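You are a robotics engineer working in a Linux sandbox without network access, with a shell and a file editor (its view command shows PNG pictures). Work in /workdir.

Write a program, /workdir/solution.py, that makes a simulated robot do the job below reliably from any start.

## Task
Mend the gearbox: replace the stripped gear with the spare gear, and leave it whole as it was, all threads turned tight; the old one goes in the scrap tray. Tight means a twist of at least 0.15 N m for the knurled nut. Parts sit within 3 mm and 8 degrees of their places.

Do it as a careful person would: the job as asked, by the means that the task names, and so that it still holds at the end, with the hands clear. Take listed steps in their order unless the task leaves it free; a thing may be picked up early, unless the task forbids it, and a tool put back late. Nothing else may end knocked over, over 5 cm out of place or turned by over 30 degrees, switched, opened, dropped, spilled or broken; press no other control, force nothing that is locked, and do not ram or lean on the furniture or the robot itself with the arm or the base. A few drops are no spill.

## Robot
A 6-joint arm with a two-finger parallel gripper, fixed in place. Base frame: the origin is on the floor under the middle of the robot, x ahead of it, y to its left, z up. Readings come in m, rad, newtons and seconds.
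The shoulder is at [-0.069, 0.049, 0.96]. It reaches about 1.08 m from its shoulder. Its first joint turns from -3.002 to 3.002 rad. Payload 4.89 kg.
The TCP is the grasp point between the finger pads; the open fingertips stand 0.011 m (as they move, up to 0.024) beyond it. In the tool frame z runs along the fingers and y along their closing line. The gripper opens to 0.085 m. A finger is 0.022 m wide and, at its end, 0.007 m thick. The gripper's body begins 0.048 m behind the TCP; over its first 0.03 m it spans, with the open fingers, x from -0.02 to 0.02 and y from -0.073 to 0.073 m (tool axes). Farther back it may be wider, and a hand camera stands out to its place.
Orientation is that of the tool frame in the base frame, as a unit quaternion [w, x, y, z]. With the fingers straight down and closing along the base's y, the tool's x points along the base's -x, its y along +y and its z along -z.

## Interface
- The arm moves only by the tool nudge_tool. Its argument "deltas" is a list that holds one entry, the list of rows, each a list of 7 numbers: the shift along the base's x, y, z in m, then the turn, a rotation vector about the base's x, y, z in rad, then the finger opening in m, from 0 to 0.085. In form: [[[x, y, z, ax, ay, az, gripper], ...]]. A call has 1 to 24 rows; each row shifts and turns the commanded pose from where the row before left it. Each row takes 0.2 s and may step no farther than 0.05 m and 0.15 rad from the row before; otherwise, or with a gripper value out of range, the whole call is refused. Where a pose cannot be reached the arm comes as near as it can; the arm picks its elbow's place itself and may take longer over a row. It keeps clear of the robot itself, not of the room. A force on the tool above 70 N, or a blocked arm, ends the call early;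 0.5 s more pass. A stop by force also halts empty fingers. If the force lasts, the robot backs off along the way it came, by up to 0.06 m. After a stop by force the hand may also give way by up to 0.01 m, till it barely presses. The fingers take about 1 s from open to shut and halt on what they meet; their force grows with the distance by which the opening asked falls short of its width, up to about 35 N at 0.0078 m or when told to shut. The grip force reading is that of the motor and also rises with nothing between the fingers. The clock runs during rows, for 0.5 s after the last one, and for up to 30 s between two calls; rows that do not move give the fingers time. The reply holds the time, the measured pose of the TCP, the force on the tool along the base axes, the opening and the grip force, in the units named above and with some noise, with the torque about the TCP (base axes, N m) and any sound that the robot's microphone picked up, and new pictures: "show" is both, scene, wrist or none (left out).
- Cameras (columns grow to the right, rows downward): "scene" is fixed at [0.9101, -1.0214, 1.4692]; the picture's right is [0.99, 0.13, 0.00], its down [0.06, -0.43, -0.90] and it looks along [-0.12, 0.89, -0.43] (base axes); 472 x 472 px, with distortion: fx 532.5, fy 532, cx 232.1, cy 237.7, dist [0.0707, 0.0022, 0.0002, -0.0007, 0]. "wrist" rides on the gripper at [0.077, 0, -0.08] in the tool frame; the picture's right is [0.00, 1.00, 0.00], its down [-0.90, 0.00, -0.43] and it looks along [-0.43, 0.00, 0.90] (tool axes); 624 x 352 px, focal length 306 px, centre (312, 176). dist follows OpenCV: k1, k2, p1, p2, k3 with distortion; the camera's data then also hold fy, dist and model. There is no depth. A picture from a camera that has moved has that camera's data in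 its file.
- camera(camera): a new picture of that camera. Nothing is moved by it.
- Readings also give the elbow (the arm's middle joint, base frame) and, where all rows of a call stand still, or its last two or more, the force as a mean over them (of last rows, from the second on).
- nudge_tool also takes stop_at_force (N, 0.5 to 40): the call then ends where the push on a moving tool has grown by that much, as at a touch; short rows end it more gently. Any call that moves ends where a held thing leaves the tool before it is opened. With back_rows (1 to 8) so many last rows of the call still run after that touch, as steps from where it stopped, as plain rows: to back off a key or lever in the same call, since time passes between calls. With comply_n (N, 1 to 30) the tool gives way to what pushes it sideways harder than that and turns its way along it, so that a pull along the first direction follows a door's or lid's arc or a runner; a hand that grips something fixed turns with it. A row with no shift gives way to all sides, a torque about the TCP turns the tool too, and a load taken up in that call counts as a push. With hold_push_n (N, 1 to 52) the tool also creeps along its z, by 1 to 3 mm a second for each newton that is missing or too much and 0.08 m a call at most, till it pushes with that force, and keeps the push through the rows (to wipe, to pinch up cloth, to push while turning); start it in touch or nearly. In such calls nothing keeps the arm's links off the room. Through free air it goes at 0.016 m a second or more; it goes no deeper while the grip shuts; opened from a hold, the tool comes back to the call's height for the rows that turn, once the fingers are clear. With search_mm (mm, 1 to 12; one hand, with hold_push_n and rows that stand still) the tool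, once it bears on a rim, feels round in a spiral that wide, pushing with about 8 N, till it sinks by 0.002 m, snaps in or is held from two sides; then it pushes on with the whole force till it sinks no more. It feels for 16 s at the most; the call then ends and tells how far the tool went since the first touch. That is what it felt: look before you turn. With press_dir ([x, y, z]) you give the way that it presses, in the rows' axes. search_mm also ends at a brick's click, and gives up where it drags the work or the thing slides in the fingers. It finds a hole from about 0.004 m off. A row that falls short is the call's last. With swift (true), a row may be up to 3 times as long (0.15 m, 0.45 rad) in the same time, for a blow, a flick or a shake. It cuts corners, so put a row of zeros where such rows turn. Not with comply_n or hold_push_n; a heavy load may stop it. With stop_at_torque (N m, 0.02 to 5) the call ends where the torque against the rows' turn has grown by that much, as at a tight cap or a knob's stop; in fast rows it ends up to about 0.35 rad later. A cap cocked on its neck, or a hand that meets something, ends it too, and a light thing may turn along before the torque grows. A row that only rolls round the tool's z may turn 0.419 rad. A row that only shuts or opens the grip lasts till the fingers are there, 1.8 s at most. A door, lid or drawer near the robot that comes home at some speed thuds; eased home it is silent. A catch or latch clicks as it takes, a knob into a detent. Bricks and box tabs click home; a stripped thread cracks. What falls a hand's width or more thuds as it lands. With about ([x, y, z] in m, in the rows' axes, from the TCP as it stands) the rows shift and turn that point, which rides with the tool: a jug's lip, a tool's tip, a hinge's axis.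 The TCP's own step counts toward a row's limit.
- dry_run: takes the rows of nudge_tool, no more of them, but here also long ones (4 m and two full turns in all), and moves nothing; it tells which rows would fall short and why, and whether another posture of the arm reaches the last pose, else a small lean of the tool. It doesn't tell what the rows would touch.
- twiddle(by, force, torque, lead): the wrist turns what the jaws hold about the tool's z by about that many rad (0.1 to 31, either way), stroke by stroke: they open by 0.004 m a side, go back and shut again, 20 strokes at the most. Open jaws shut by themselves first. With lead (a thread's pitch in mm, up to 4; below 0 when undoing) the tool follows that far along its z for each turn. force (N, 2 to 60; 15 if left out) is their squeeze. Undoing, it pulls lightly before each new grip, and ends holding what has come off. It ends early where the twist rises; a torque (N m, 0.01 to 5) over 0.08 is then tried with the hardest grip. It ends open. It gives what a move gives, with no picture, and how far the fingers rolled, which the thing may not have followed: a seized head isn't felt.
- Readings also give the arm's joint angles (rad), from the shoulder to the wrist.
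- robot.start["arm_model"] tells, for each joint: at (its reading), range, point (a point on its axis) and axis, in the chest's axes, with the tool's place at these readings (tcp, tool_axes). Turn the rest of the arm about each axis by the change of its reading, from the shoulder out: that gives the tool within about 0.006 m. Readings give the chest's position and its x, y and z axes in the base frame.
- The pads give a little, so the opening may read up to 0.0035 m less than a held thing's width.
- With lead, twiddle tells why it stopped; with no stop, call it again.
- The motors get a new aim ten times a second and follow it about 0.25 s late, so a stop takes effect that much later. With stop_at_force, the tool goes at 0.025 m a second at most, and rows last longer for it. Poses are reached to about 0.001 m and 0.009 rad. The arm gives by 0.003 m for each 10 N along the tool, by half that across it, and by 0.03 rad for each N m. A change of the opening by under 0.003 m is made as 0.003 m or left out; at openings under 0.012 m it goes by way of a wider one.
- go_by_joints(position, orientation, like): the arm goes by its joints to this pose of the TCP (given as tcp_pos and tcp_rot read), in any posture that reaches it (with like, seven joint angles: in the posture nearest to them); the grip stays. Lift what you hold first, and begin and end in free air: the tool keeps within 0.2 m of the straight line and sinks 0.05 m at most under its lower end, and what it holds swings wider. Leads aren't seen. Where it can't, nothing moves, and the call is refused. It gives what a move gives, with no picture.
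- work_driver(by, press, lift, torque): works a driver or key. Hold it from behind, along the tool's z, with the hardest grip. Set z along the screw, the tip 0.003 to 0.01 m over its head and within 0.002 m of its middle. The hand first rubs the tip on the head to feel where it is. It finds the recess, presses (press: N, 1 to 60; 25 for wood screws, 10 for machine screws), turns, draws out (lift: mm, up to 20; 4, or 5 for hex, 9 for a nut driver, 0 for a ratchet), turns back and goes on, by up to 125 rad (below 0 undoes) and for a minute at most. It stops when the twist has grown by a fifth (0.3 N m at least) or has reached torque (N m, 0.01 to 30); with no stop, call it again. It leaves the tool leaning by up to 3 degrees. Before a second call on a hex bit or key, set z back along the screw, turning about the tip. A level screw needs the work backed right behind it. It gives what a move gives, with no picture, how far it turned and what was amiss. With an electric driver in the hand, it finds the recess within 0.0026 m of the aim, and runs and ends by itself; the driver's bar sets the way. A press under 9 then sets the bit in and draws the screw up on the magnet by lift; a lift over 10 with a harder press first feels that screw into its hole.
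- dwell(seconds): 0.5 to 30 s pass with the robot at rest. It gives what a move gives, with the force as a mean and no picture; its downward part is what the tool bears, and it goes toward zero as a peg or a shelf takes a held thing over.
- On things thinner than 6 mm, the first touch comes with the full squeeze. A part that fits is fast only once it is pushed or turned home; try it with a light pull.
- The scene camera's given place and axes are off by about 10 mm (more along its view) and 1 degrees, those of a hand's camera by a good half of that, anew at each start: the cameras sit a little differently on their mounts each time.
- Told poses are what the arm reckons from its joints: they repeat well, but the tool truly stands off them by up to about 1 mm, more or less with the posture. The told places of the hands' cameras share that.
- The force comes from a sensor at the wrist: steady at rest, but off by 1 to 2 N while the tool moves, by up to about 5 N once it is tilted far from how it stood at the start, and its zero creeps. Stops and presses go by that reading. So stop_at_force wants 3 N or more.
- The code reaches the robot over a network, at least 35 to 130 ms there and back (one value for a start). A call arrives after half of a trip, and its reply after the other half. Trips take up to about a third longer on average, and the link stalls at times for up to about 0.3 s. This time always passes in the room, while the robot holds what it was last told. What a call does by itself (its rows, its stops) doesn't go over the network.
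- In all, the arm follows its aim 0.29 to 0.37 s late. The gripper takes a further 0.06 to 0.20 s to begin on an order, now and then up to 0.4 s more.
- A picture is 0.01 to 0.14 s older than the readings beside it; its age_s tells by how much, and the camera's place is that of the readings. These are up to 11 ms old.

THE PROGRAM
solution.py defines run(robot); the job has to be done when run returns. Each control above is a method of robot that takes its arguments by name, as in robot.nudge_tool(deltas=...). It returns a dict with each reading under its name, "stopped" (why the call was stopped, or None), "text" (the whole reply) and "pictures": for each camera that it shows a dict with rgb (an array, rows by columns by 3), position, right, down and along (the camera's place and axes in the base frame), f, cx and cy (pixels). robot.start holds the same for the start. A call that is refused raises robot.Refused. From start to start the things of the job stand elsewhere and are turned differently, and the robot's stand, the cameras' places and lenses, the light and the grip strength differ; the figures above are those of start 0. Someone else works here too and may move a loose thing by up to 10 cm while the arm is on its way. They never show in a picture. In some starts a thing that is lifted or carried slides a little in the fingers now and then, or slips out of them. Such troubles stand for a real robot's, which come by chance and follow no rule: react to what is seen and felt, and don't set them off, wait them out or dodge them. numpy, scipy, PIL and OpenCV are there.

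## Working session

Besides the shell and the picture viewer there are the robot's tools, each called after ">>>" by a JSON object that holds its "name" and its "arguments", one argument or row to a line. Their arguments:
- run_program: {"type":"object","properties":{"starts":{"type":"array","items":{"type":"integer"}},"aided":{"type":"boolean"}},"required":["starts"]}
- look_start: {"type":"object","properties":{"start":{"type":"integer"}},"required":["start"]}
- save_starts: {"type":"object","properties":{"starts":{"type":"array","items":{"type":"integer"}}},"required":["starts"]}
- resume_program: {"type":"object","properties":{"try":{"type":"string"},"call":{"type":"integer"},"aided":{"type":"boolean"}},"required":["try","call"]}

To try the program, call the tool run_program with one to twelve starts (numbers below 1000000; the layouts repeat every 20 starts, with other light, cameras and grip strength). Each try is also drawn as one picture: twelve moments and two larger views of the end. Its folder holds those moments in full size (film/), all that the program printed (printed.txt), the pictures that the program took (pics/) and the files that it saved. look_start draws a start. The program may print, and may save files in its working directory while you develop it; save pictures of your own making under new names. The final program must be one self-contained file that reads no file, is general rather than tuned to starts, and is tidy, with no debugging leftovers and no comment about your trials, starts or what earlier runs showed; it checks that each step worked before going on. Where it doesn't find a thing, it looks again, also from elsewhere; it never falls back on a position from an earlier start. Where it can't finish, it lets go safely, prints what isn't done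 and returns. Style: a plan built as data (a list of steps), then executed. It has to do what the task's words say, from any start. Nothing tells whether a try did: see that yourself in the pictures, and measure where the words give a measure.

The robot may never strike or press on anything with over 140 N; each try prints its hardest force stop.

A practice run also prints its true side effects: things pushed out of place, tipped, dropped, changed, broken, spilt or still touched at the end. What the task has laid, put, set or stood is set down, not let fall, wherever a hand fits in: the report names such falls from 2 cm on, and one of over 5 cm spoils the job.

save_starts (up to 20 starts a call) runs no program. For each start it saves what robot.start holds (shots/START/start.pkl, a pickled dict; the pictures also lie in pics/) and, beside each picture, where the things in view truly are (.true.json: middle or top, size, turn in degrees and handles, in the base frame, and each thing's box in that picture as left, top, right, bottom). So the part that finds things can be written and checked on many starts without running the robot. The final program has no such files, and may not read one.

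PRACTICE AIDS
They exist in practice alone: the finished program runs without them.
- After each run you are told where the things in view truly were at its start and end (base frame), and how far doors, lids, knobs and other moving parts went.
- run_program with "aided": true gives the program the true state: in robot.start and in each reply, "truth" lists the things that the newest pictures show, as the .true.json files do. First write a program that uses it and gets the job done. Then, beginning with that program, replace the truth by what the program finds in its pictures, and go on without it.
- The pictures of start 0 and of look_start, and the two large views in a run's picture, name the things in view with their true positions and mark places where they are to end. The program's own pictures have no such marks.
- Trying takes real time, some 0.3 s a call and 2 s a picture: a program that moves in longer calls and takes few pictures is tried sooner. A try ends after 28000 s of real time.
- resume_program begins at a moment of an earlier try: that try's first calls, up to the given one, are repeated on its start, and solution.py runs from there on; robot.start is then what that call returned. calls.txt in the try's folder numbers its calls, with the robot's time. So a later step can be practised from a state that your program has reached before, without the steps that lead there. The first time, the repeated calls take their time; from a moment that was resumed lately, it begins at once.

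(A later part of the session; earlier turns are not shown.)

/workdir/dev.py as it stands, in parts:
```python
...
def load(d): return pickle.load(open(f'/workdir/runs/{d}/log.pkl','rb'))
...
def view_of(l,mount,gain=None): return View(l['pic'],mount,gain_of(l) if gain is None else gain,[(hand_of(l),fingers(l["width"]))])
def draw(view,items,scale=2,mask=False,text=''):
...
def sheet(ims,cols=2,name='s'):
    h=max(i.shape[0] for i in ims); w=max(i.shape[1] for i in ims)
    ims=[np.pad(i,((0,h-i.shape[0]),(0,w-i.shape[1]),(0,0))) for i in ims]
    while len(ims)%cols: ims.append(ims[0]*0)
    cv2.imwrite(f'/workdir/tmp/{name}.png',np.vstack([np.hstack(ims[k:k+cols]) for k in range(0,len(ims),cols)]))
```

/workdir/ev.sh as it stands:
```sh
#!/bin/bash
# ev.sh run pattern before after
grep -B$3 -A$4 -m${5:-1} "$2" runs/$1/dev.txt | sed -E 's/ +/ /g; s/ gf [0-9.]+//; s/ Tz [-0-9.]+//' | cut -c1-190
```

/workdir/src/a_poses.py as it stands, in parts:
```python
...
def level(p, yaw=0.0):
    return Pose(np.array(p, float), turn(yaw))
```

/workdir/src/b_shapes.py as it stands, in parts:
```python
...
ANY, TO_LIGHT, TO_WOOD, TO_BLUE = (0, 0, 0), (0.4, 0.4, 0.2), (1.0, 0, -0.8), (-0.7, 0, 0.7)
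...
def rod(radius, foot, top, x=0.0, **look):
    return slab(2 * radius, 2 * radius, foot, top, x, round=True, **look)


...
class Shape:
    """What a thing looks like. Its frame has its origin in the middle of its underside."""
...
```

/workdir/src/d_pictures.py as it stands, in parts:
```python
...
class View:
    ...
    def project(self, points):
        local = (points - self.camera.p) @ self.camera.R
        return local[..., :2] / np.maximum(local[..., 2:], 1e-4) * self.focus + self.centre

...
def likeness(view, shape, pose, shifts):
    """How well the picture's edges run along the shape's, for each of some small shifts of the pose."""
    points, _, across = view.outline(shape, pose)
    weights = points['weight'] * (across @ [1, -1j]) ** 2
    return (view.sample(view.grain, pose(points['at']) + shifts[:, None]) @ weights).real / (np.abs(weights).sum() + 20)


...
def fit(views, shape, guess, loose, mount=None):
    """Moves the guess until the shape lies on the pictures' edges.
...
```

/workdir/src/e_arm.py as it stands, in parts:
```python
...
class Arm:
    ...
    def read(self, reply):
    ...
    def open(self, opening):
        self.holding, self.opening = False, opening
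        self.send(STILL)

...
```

```bash
cd /workdir; sed -E 's/ +/ /g; s/ gf [0-9.]+//; s/ Tz [-0-9.]+//' runs/017_start69/dev.txt | awk -F'[][]' '$2>440 && $2<490' | grep -v "settle<slide\|TRUE gearbox (\|TRUE black\|TRUE metal" | cut -c1-180; echo; sed -E 's/ +/ /g' runs/017_start69/dev.txt | awk -F'[][]' '$2>590' | grep "TRUE knurled\|SETBACK" | cut -c1-160;  for s in 62 66 73 79; do echo == $s; ./ev.sh 017_start$s SETBACK 9 0 | grep -v "^.\{0,9\} \(travel\|picture\)"; done
```

```text
[441.2] travel<travel<look_from<sight_thing [758.0, 325.2, 874.7] q7 0.798 w 0.0597 F [-0.1, -0.1, 1.0] 
[442.2] picture<look<look_from<sight_thing [758.0, 325.3, 874.7] q7 0.798 w 0.0597 F [-0.3, 0.1, 1.2] 
[442.2] LOOK 37 look_from<sight_thing<pick_up<take 
[442.2] locate blue 1 reach 0.020 0.62(0.82) 0.34(0.65) 0.23(0.57) -> ([732.0, 283.5, 751.2], -31.18, 'off', [-0.6, 0.7, 0.7], 'tilt', 0.0) 0.3s
[444.0] travel<travel<pick_up<take [732.2, 283.3, 874.0] q7 0.757 w 0.0597 F [0.5, -0.1, 0.7] 
[447.4] feel<pick_up<take<fit_part [732.3, 283.7, 810.9] q7 0.768 w 0.0597 F [-0.2, 0.1, 0.9] 
[448.4] picture<look<pick_up<take [732.3, 283.6, 811.0] q7 0.768 w 0.0597 F [-0.1, 0.0, 1.1] 
[448.4] LOOK 38 pick_up<take<fit_part 
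[448.4] locate blue 1 reach 0.012 0.62(0.86) -> ([732.1, 283.5, 750.9], -31.14, 'off', [0.1, 0.1, -0.3], 'tilt', 0.0) 0.2s
[448.4] triangulate [732.0, 283.5, 751.1] 0.85
[449.8] feel<reach_round<pick_up<take [732.1, 283.7, 805.9] q7 0.757 w 0.0397 F [0.3, -0.2, 0.5] 
[451.8] feel<reach_round<pick_up<take [731.6, 282.9, 775.9] q7 0.756 w 0.0397 F [-0.1, -0.3, 1.0] 
[452.8] settle<reach_round<pick_up<take [731.8, 283.9, 775.9] q7 0.761 w 0.0397 F [0.1, -0.2, 1.1] 
[454.4] open<shut<lift<pick_up [731.8, 283.9, 776.0] q7 0.761 w 0.0261 F [0.0, -0.4, 1.1] 
[455.4] picture<look<lift<pick_up [731.7, 283.9, 776.0] q7 0.761 w 0.0261 F [0.2, -0.4, 1.0] 
[455.4] locate whatever 1 reach 0.006 0.51(0.82) -> ([732.2, 283.9, 751.1], -31.27, 'off', [0.3, 0.2, 0.0], 'tilt', 0.0) 0.1s
[455.4] LOOK 39 lift<pick_up<take<fit_part grip [0.2, -0.0, -24.9] -> [0.4, 0.3, -24.9] yaw -0.001 tilt 0.006
[455.4] TRUE gearbox bridge (0.731, 0.284, 0.754) -31.0 0 in hand [-0.7, -0.2, -22.0]
[456.8] feel<lift<pick_up<take [731.8, 283.9, 780.1] q7 0.761 w 0.0261 F [0.0, -0.1, -0.6] 
[460.4] travel<travel<look_from<sight_gearbox [740.1, 426.2, 875.8] q7 0.667 w 0.0261 F [-0.3, -0.1, 0.3] 
[461.4] picture<look<look_from<sight_gearbox [740.1, 426.2, 875.8] q7 0.667 w 0.0261 F [-0.1, -0.3, 0.5] 
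[461.4] locate whatever 1 reach 0.006 0.49(0.81) -> ([740.3, 426.2, 850.9], -15.69, 'off', [-0.4, -0.1, -0.0], 'tilt', 0.0) 0.1s
[461.4] LOOK 40 look_from<sight_gearbox<slide_on<fit_part grip [0.4, 0.3, -24.9] -> [0.1, 0.1, -24.9] yaw -0.001 tilt 0.006
[461.4] TRUE gearbox bridge (0.74, 0.426, 0.854) -16.0 0 in hand [-0.1, -0.1, -21.8]
[461.4] locate grey 12 reach 0.012 0.36(0.77) -> ([729.3, 387.6, 750.5], -15.91, 'off', [-0.3, -0.2, 0.0], 'tilt', 0.0) 0.1s
[462.9] travel<travel<look_from<sight_gearbox [728.8, 387.9, 875.3] q7 0.627 w 0.0261 F [0.3, -0.2, 0.0] 
[463.9] picture<look<look_from<sight_gearbox [728.8, 387.9, 875.0] q7 0.628 w 0.0261 F [0.1, -0.2, -0.1] 
[463.9] locate whatever 1 reach 0.006 0.46(0.76) -> ([729.2, 387.5, 850.1], -15.74, 'off', [0.3, -0.3, -0.0], 'tilt', 0.0) 0.1s
[463.9] LOOK 41 look_from<sight_gearbox<slide_on<fit_part grip [0.1, 0.1, -24.9] -> [0.4, -0.1, -24.9] yaw -0.002 tilt 0.006
[463.9] TRUE gearbox bridge (0.729, 0.388, 0.853) -16.0 0 in hand [0.1, 0.3, -22.0]
[463.9] locate grey 12 reach 0.012 0.31(0.71) 0.37(0.75) -> ([721.8, 389.6, 750.5], -15.83, 'off', [-7.5, 2.0, 0.0], 'tilt', 0.0) 0.1s
[465.8] feel<slide_on<fit_part [722.0, 389.2, 861.8] q7 0.632 w 0.0261 F [0.3, 0.3, 0.1] 
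[472.7] feel<work_down<slide_on<fit_part [722.4, 390.1, 853.8] q7 0.637 w 0.0261 F [-0.4, -0.6, 1.4] stopped in row 6: the force on the tool changed by as much as was aske
[473.7] feel<slide_on<fit_part [722.5, 390.0, 855.5] q7 0.637 w 0.0261 F [0.1, -0.5, -0.1] 
[479.4] feel<work_down<slide_on<fit_part [722.7, 390.0, 853.9] q7 0.628 w 0.0261 F [0.4, -0.2, 1.3] stopped in row 5: the force on the tool changed by as much as was aske
[480.4] feel<slide_on<fit_part [722.7, 390.0, 855.5] q7 0.628 w 0.0261 F [0.5, -0.4, -0.3] 
[487.0] feel<work_down<slide_on<fit_part [722.8, 390.3, 853.6] q7 0.641 w 0.0261 F [0.1, 0.2, 1.3] stopped in row 5: the force on the tool changed by as much as was aske
[488.0] feel<slide_on<fit_part [722.3, 390.6, 855.8] q7 0.641 w 0.0261 F [0.4, -0.6, -0.2] 

[597.0] TRUE knurled nut (0.858, 0.335, 0.757) 38.0 180 
[616.5] TRUE knurled nut (0.859, 0.335, 0.758) 38.0 180 in hand [-0.2, 0.1, -16.7]
[622.4] TRUE knurled nut (0.754, 0.381, 0.862) 16.0 180 in hand [-0.1, -0.5, -17.4]
[624.9] TRUE knurled nut (0.791, 0.37, 0.862) 16.0 180 in hand [0.5, 0.4, -17.3]
[747.2] SETBACK the first nut does not take the thread
[758.3] TRUE knurled nut (0.792, 0.37, 0.826) 88.0 180 in hand [0.4, 1.1, -48.0]
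[850.3] TRUE knurled nut (0.793, 0.37, 0.832) 91.0 179 in hand [-0.3, -0.3, -23.5]
[856.2] TRUE knurled nut (0.757, 0.386, 0.853) -1.0 179 in hand [-0.4, -0.2, -23.3]
[858.7] SETBACK the first nut has slid in the fingers
[858.7] TRUE knurled nut (0.793, 0.374, 0.853) -1.0 179 in hand [-0.0, -0.1, -23.0]
[874.1] TRUE knurled nut (0.867, 0.373, 0.757) -31.0 180 
[891.6] TRUE knurled nut (0.868, 0.373, 0.758) -32.0 180 in hand [-0.4, 0.3, -16.1]
[895.3] SETBACK it slipped out of the fingers
[903.1] TRUE knurled nut (0.862, 0.388, 0.757) -39.0 180 
[915.9] SETBACK the fingers met something on the way down
[936.2] TRUE knurled nut (0.863, 0.387, 0.757) -40.0 180 in hand [-0.4, 0.1, -17.3]
[942.1] TRUE knurled nut (0.754, 0.379, 0.862) 11.0 180 in hand [-0.8, -0.0, -16.5]
[944.6] TRUE knurled nut (0.792, 0.37, 0.863) 11.0 180 in hand [-0.3, 0.3, -16.6]
[955.7] SETBACK the fingers did not shut on it
== 62
[291.5] LOOK 20 look_from<sight_gearbox<take_out<take 
[291.5] locate grey 12 reach 0.012 0.39(0.68) -> ([775.8, 432.2, 750.3], -65.98, 'off', [0.2, 0.3, 0.0], 'tilt', 0.0) 0.1s
[293.1] feel<reach_round<take_out<take [775.7, 432.5, 855.7] q7 -1.607 w 0.0296 F [0.2, -0.6, -0.8] 
[295.0] feel<reach_round<take_out<take [775.8, 432.7, 825.9] q7 -1.614 w 0.0296 F [-0.2, -0.5, 0.4] 
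[296.2] open<shut<lift<take_out [775.5, 431.8, 826.0] q7 -1.613 w 0.016 F [-1.1, -2.2, -0.2] 
[297.1] locate whatever 3 reach 0.006 0.04(0.34) -> None 0.0s
[297.1] SETBACK the stripped gear does not sit right in the fingers
== 66
[386.5] LOOK 31 look_from<sight_thing<pick_up<take 
[386.5] locate blue 1 reach 0.020 0.50(0.72) 0.13(0.42) 0.09(0.34) -> ([587.6, 392.5, 750.9], -90.99, 'off', [-0.1, -0.2, 0.2], 'tilt', 0.0) 0.3s
[391.6] feel<pick_up<take<fit_part [588.0, 392.0, 810.9] q7 -1.119 w 0.0604 F [-0.2, 0.0, -0.3] 
[392.6] LOOK 32 pick_up<take<fit_part 
[392.6] TRUE gearbox bridge (0.606, 0.468, 0.754) -92.0 0 
[392.6] locate blue 1 reach 0.012 0.00(0.06) 0.00(0.11) -> None 0.1s
[392.6] SETBACK the bridge is no longer where it was
== 73
[526.6] LOOK 44 look_from<sight_thing<pick_up<take 
[526.6] locate brass 2 reach 0.020 0.58(0.93) 0.01(0.41) 0.01(0.38) -> ([545.4, 463.7, 751.7], -67.7, 'off', [-0.8, 0.6, 1.5], 'tilt', 0.0) 0.1s
[531.2] feel<pick_up<take<screw_on [545.7, 463.8, 812.4] q7 1.169 w 0.06 F [0.2, -0.3, 0.0] 
[532.1] LOOK 45 pick_up<take<screw_on 
[532.1] TRUE knurled nut (0.609, 0.494, 0.757) -63.0 0 
[532.1] locate brass 2 reach 0.012 0.05(0.42) -> None 0.0s
[532.1] SETBACK the second nut is no longer where it was
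== 79
[405.2] LOOK 36 look_from<sight_thing<pick_up<take 
[405.2] locate brass 2 reach 0.020 0.55(0.94) 0.06(0.48) -> ([699.3, 603.4, 748.5], -80.68, 'off', [-0.9, -0.2, 0.1], 'tilt', 0.0) 0.0s
[409.9] feel<pick_up<take<screw_on [699.4, 604.1, 809.1] q7 -0.895 w 0.0605 F [0.1, 0.2, 0.2] 
[410.9] LOOK 37 pick_up<take<screw_on 
[410.9] TRUE knurled nut (0.605, 0.615, 0.757) -73.0 0 
[410.9] locate brass 2 reach 0.012 0.01(0.41) -> None 0.0s
[410.9] SETBACK the first nut is no longer where it was
```

```bash
cd /workdir; cat > t15.py <<'E'
exec(open('dev.py').read())
ims=[]
for d,idx in (('017_start67',(13,14)),('017_start69',(51,52,53,54,55,57)),('017_start62',(21,))):
  L=load(d)
  for i in idx:
    l=L[i]; v=view_of(l,l['mount'],l['gain']); ims.append(draw(v,[],1,text=f'{d[-2:]} {i}'))
sheet(ims,3)
E
python t15.py
```

```text
(no output)
```

View /workdir/tmp/s.png

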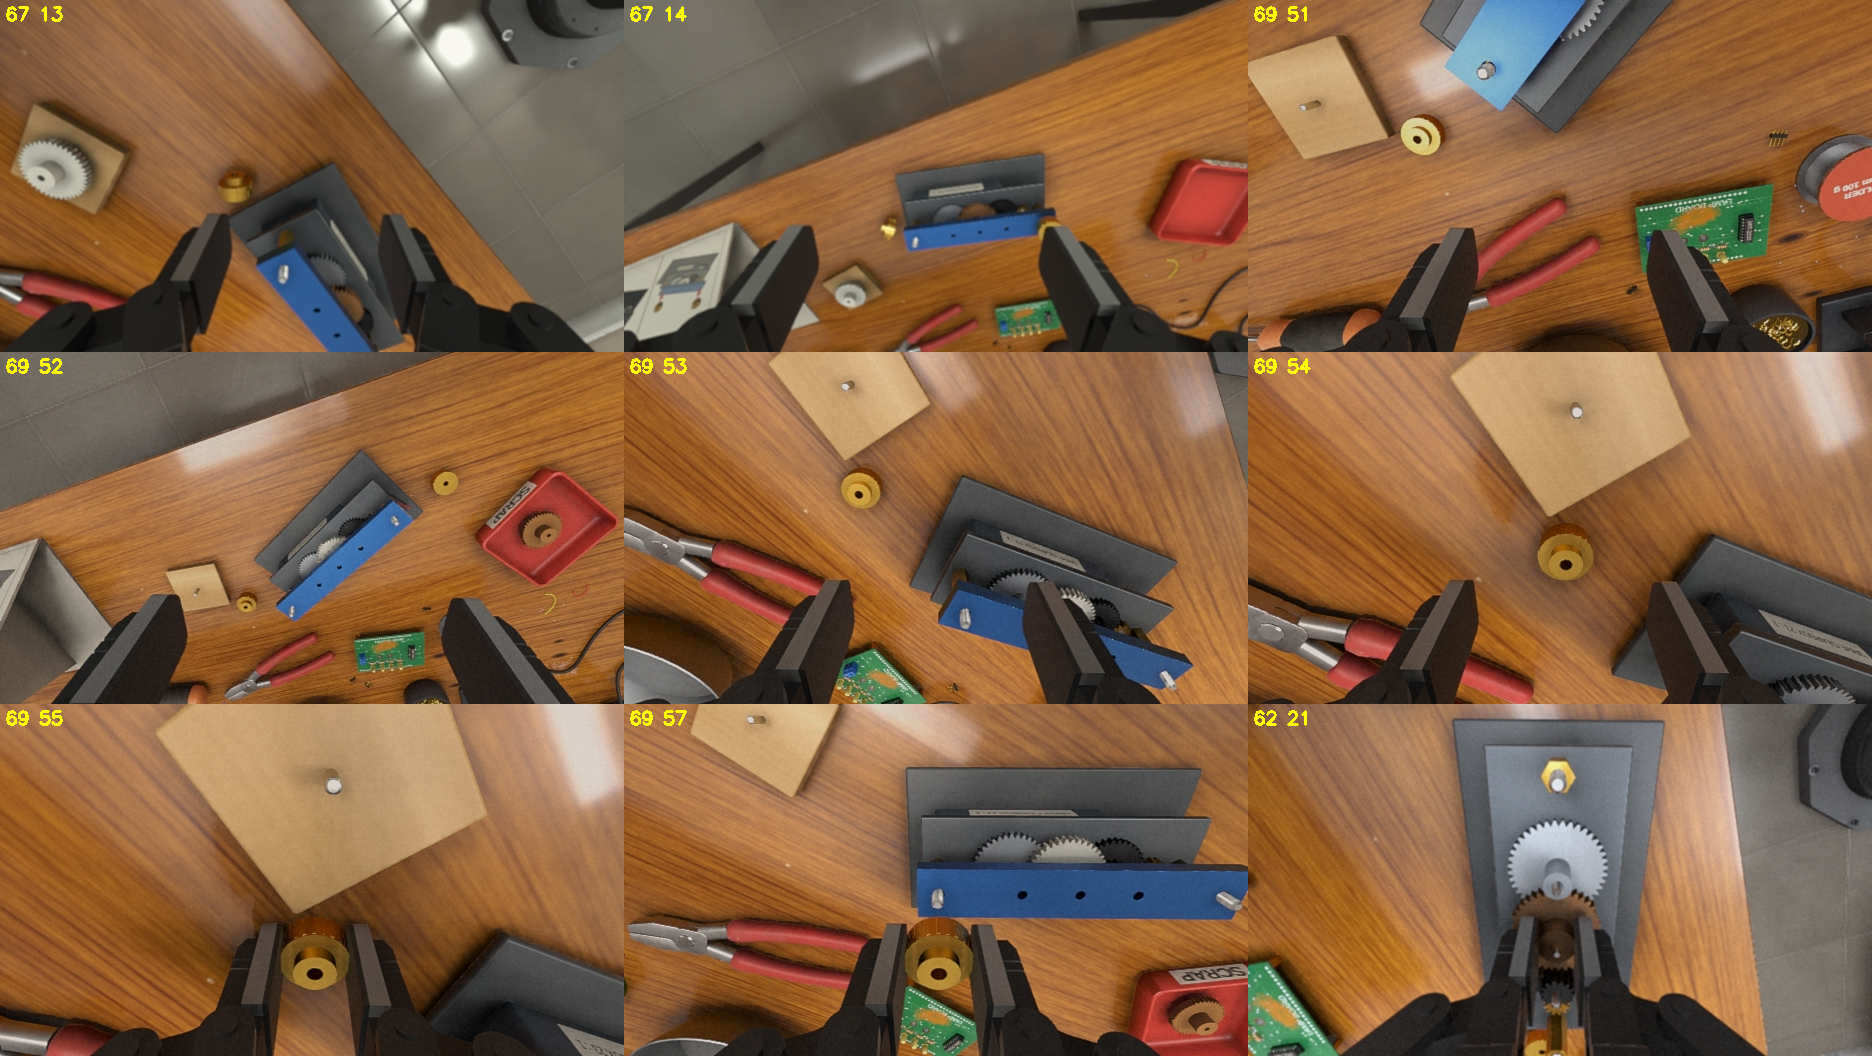

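```bash
cd /workdir; cat > t15.py <<'E'
exec(open('dev.py').read())
st=pickle.load(open('shots/0/start.pkl','rb')); m=st['arm_model']
np.set_printoptions(precision=3)
for k in m: print(k, np.array(m[k]) if k not in('names',) else m[k])
L=load('017_start69'); views=[view_of(L[i],L[i]['mount'],L[i]['gain']) for i in (51,53,54)]
best=[]
for r in np.arange(6.5,8.6,0.5):
  for h in (4.5,5,5.5,6,6.5,7):
    sh=Shape([rod(0.01185,0,0.015-h/1000),rod(r/1000,0.015-h/1000,0.015)],[((0,0,0.015),0.0026,TO_LIGHT)])
    p,s=fit(views,sh,level([.8585,.335,.751]),[.003,.003,.002,0,0,0])
    best.append((np.mean([likeness(v,sh,p,np.zeros((1,3)))[0] for v in views]),s,r,h,p,sh))
best.sort(key=lambda b:-b[0]*b[1])
for b in best[:5]: print(np.round(b[:4],3),b[4].p)
ims=[]
for v in views:
    c=v.project(best[0][4].p).astype(int); ims.append(draw(v,[(best[0][5],best[0][4])],8)[(c[1]-35)*8:(c[1]+50)*8,(c[0]-42)*8:(c[0]+42)*8])
sheet(ims,3)
E
python t15.py
```

```text
at [1.206 0.113 0.    1.722 1.834 1.571 1.206]
range [[-2.967  2.967]
 [-1.658  1.955]
 [ 0.     0.   ]
 [ 0.035  2.862]
 [-1.152  4.765]
 [-2.967  2.967]
 [-3.054  3.054]]
point [[ 0.06   0.     0.   ]
 [-0.069  0.049  0.   ]
 [-0.069  0.049  0.   ]
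 [ 0.07   0.047  0.422]
 [ 0.205  0.401  0.32 ]
 [ 0.087  0.446  0.32 ]
 [ 0.122  0.539  0.22 ]]
axis [[ 0.     0.     1.   ]
 [-0.934  0.357  0.   ]
 [ 0.     0.     0.   ]
 [-0.934  0.357  0.   ]
 [ 0.934 -0.357  0.   ]
 [-0.357 -0.934  0.   ]
 [-0.    -0.    -1.   ]]
slides [False False False False False False False]
tcp [0.122 0.539 0.078]
tool_axes [[-1.  0.  0.]
 [ 0.  1. -0.]
 [-0. -0. -1.]]
[0.552 0.911 7.    5.   ] [0.859 0.335 0.751]
[0.552 0.9   7.    5.5  ] [0.859 0.335 0.751]
[0.538 0.892 7.    4.5  ] [0.859 0.335 0.75 ]
[0.542 0.85  7.    6.   ] [0.859 0.335 0.751]
[0.527 0.838 6.5   5.5  ] [0.859 0.335 0.751]
```

View /workdir/tmp/s.png

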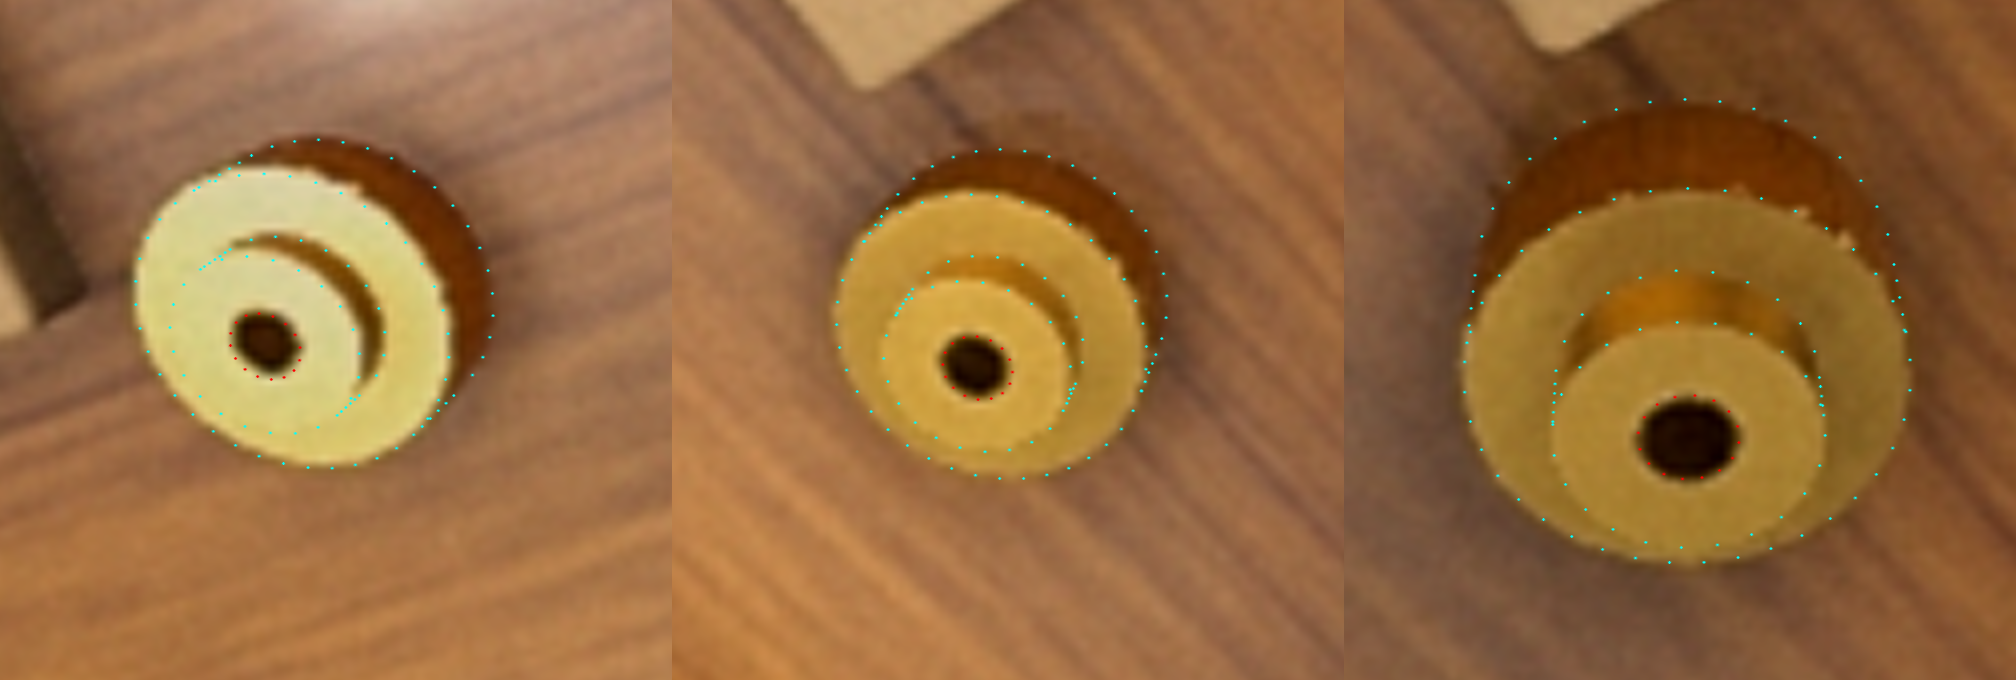

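```bash
cd /workdir; sed -E 's/ +/ /g; s/ gf [0-9.]+//' runs/017_start69/dev.txt | awk -F'[][]' '$2>626 && $2<748' | grep "roll_by<stroke\|work_down" | awk 'NR%2==1' | cut -c1-170; echo; sed -E 's/ +/ /g; s/ gf [0-9.]+//' runs/017_start69/dev.txt | awk -F'[][]' '$2>944' | cut -c1-170|head -12; for r in runs/01[67]*; do awk '/STEP screw/{n=0} /open<shut<stroke<run_down/{n++} /roll_by<stroke<run_down.*stopped/{printf "%d ", n}' $r/dev.txt; done
```

```text
[631.4] feel<work_down<slide_on<screw_on [791.2, 369.2, 850.3] q7 -1.005 w 0.0235 F [1.7, 0.1, 0.6] Tz 0.01 
[641.8] roll_by<stroke<run_down<screw_on [792.9, 370.2, 849.9] q7 2.801 w 0.0232 F [-0.7, -0.2, 3.0] Tz 0.01 
[653.8] roll_by<stroke<run_down<screw_on [792.9, 370.0, 849.5] q7 2.803 w 0.0235 F [-1.2, 0.1, 3.0] Tz 0.0 
[663.6] roll_by<stroke<run_down<screw_on [792.8, 369.8, 849.0] q7 2.8 w 0.0232 F [-1.0, 0.2, 3.3] Tz 0.01 
[673.4] roll_by<stroke<run_down<screw_on [792.9, 369.8, 848.3] q7 2.805 w 0.0232 F [-0.5, 0.1, 3.5] Tz 0.02 
[683.7] roll_by<stroke<run_down<screw_on [793.0, 370.0, 847.8] q7 2.803 w 0.0235 F [-0.8, -0.2, 3.4] Tz 0.0 
[693.9] roll_by<stroke<run_down<screw_on [792.7, 369.7, 846.6] q7 2.798 w 0.0232 F [-0.4, -0.8, 1.0] Tz 0.0 
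[704.0] roll_by<stroke<run_down<screw_on [792.6, 369.7, 846.0] q7 2.803 w 0.0229 F [-0.6, -0.5, 1.4] Tz -0.01 
[714.2] roll_by<stroke<run_down<screw_on [792.7, 369.9, 845.9] q7 2.798 w 0.0235 F [-0.3, 0.0, 3.6] Tz 0.01 
[724.7] roll_by<stroke<run_down<screw_on [792.9, 369.5, 844.6] q7 2.803 w 0.0235 F [0.1, 0.0, 3.6] Tz 0.03 
[735.0] roll_by<stroke<run_down<screw_on [792.9, 369.8, 843.9] q7 2.805 w 0.0229 F [-0.8, -0.1, 3.6] Tz 0.02 
[745.8] roll_by<stroke<run_down<screw_on [792.4, 369.8, 844.9] q7 2.801 w 0.0232 F [-0.8, -0.1, 3.3] Tz 0.03 

[944.6] picture<look<look_from<sight_gearbox [792.4, 370.1, 879.6] q7 -0.997 w 0.0235 F [-0.6, -0.4, 0.1] Tz 0.0 
[944.6] locate whatever 2 reach 0.006 0.25(0.72) -> ([793.1, 369.3, 851.1], -78.99, 'off', [0.0, -0.1, -0.0], 'tilt', 0.0) 0.0s
[944.6] LOOK 71 look_from<sight_gearbox<slide_on<screw_on grip [-0.6, -0.9, -28.5] -> [-0.7, -1.0, -28.5] yaw -2.677 tilt 0.006
[944.6] TRUE knurled nut (0.792, 0.37, 0.863) 11.0 180 in hand [-0.3, 0.3, -16.6]
[944.6] locate blue 13 reach 0.012 0.46(0.81) -> ([729.8, 387.3, 750.5], -15.73, 'off', [0.4, 0.1, 0.0], 'tilt', 0.0) 0.1s
[946.3] feel<slide_on<screw_on [792.3, 370.2, 865.2] q7 -0.997 w 0.0235 F [-0.6, -0.6, 0.4] Tz 0.02 
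[947.5] settle<slide_on<screw_on [792.3, 370.1, 859.9] q7 -0.986 w 0.0235 F [-0.5, -0.3, 0.1] Tz 0.0 
[950.1] feel<work_down<slide_on<screw_on [792.2, 370.0, 849.5] q7 -0.986 w 0.0235 F [-0.6, -0.3, 0.7] Tz 0.01 
[951.3] open<screw_on [792.2, 370.0, 849.5] q7 -0.986 w 0.0331 F [-0.6, -0.4, 1.1] Tz 0.02 
[953.1] roll_by<stroke<run_down<screw_on [792.1, 369.9, 849.0] q7 -2.808 w 0.0331 F [-0.2, -0.6, 1.0] Tz -0.01 
[954.1] settle<stroke<run_down<screw_on [793.5, 369.6, 850.5] q7 -2.808 w 0.0331 F [-1.0, -1.0, 0.9] Tz 0.0 
[955.7] open<shut<stroke<run_down [793.9, 368.9, 853.5] q7 -2.808 w 0.0133 F [0.2, -1.4, 6.5] Tz -0.03 
7 7 7 7 7 7 7 7 7 7 7 7 7 7 7 7 7 7 7 7 7 7 7 7 
```

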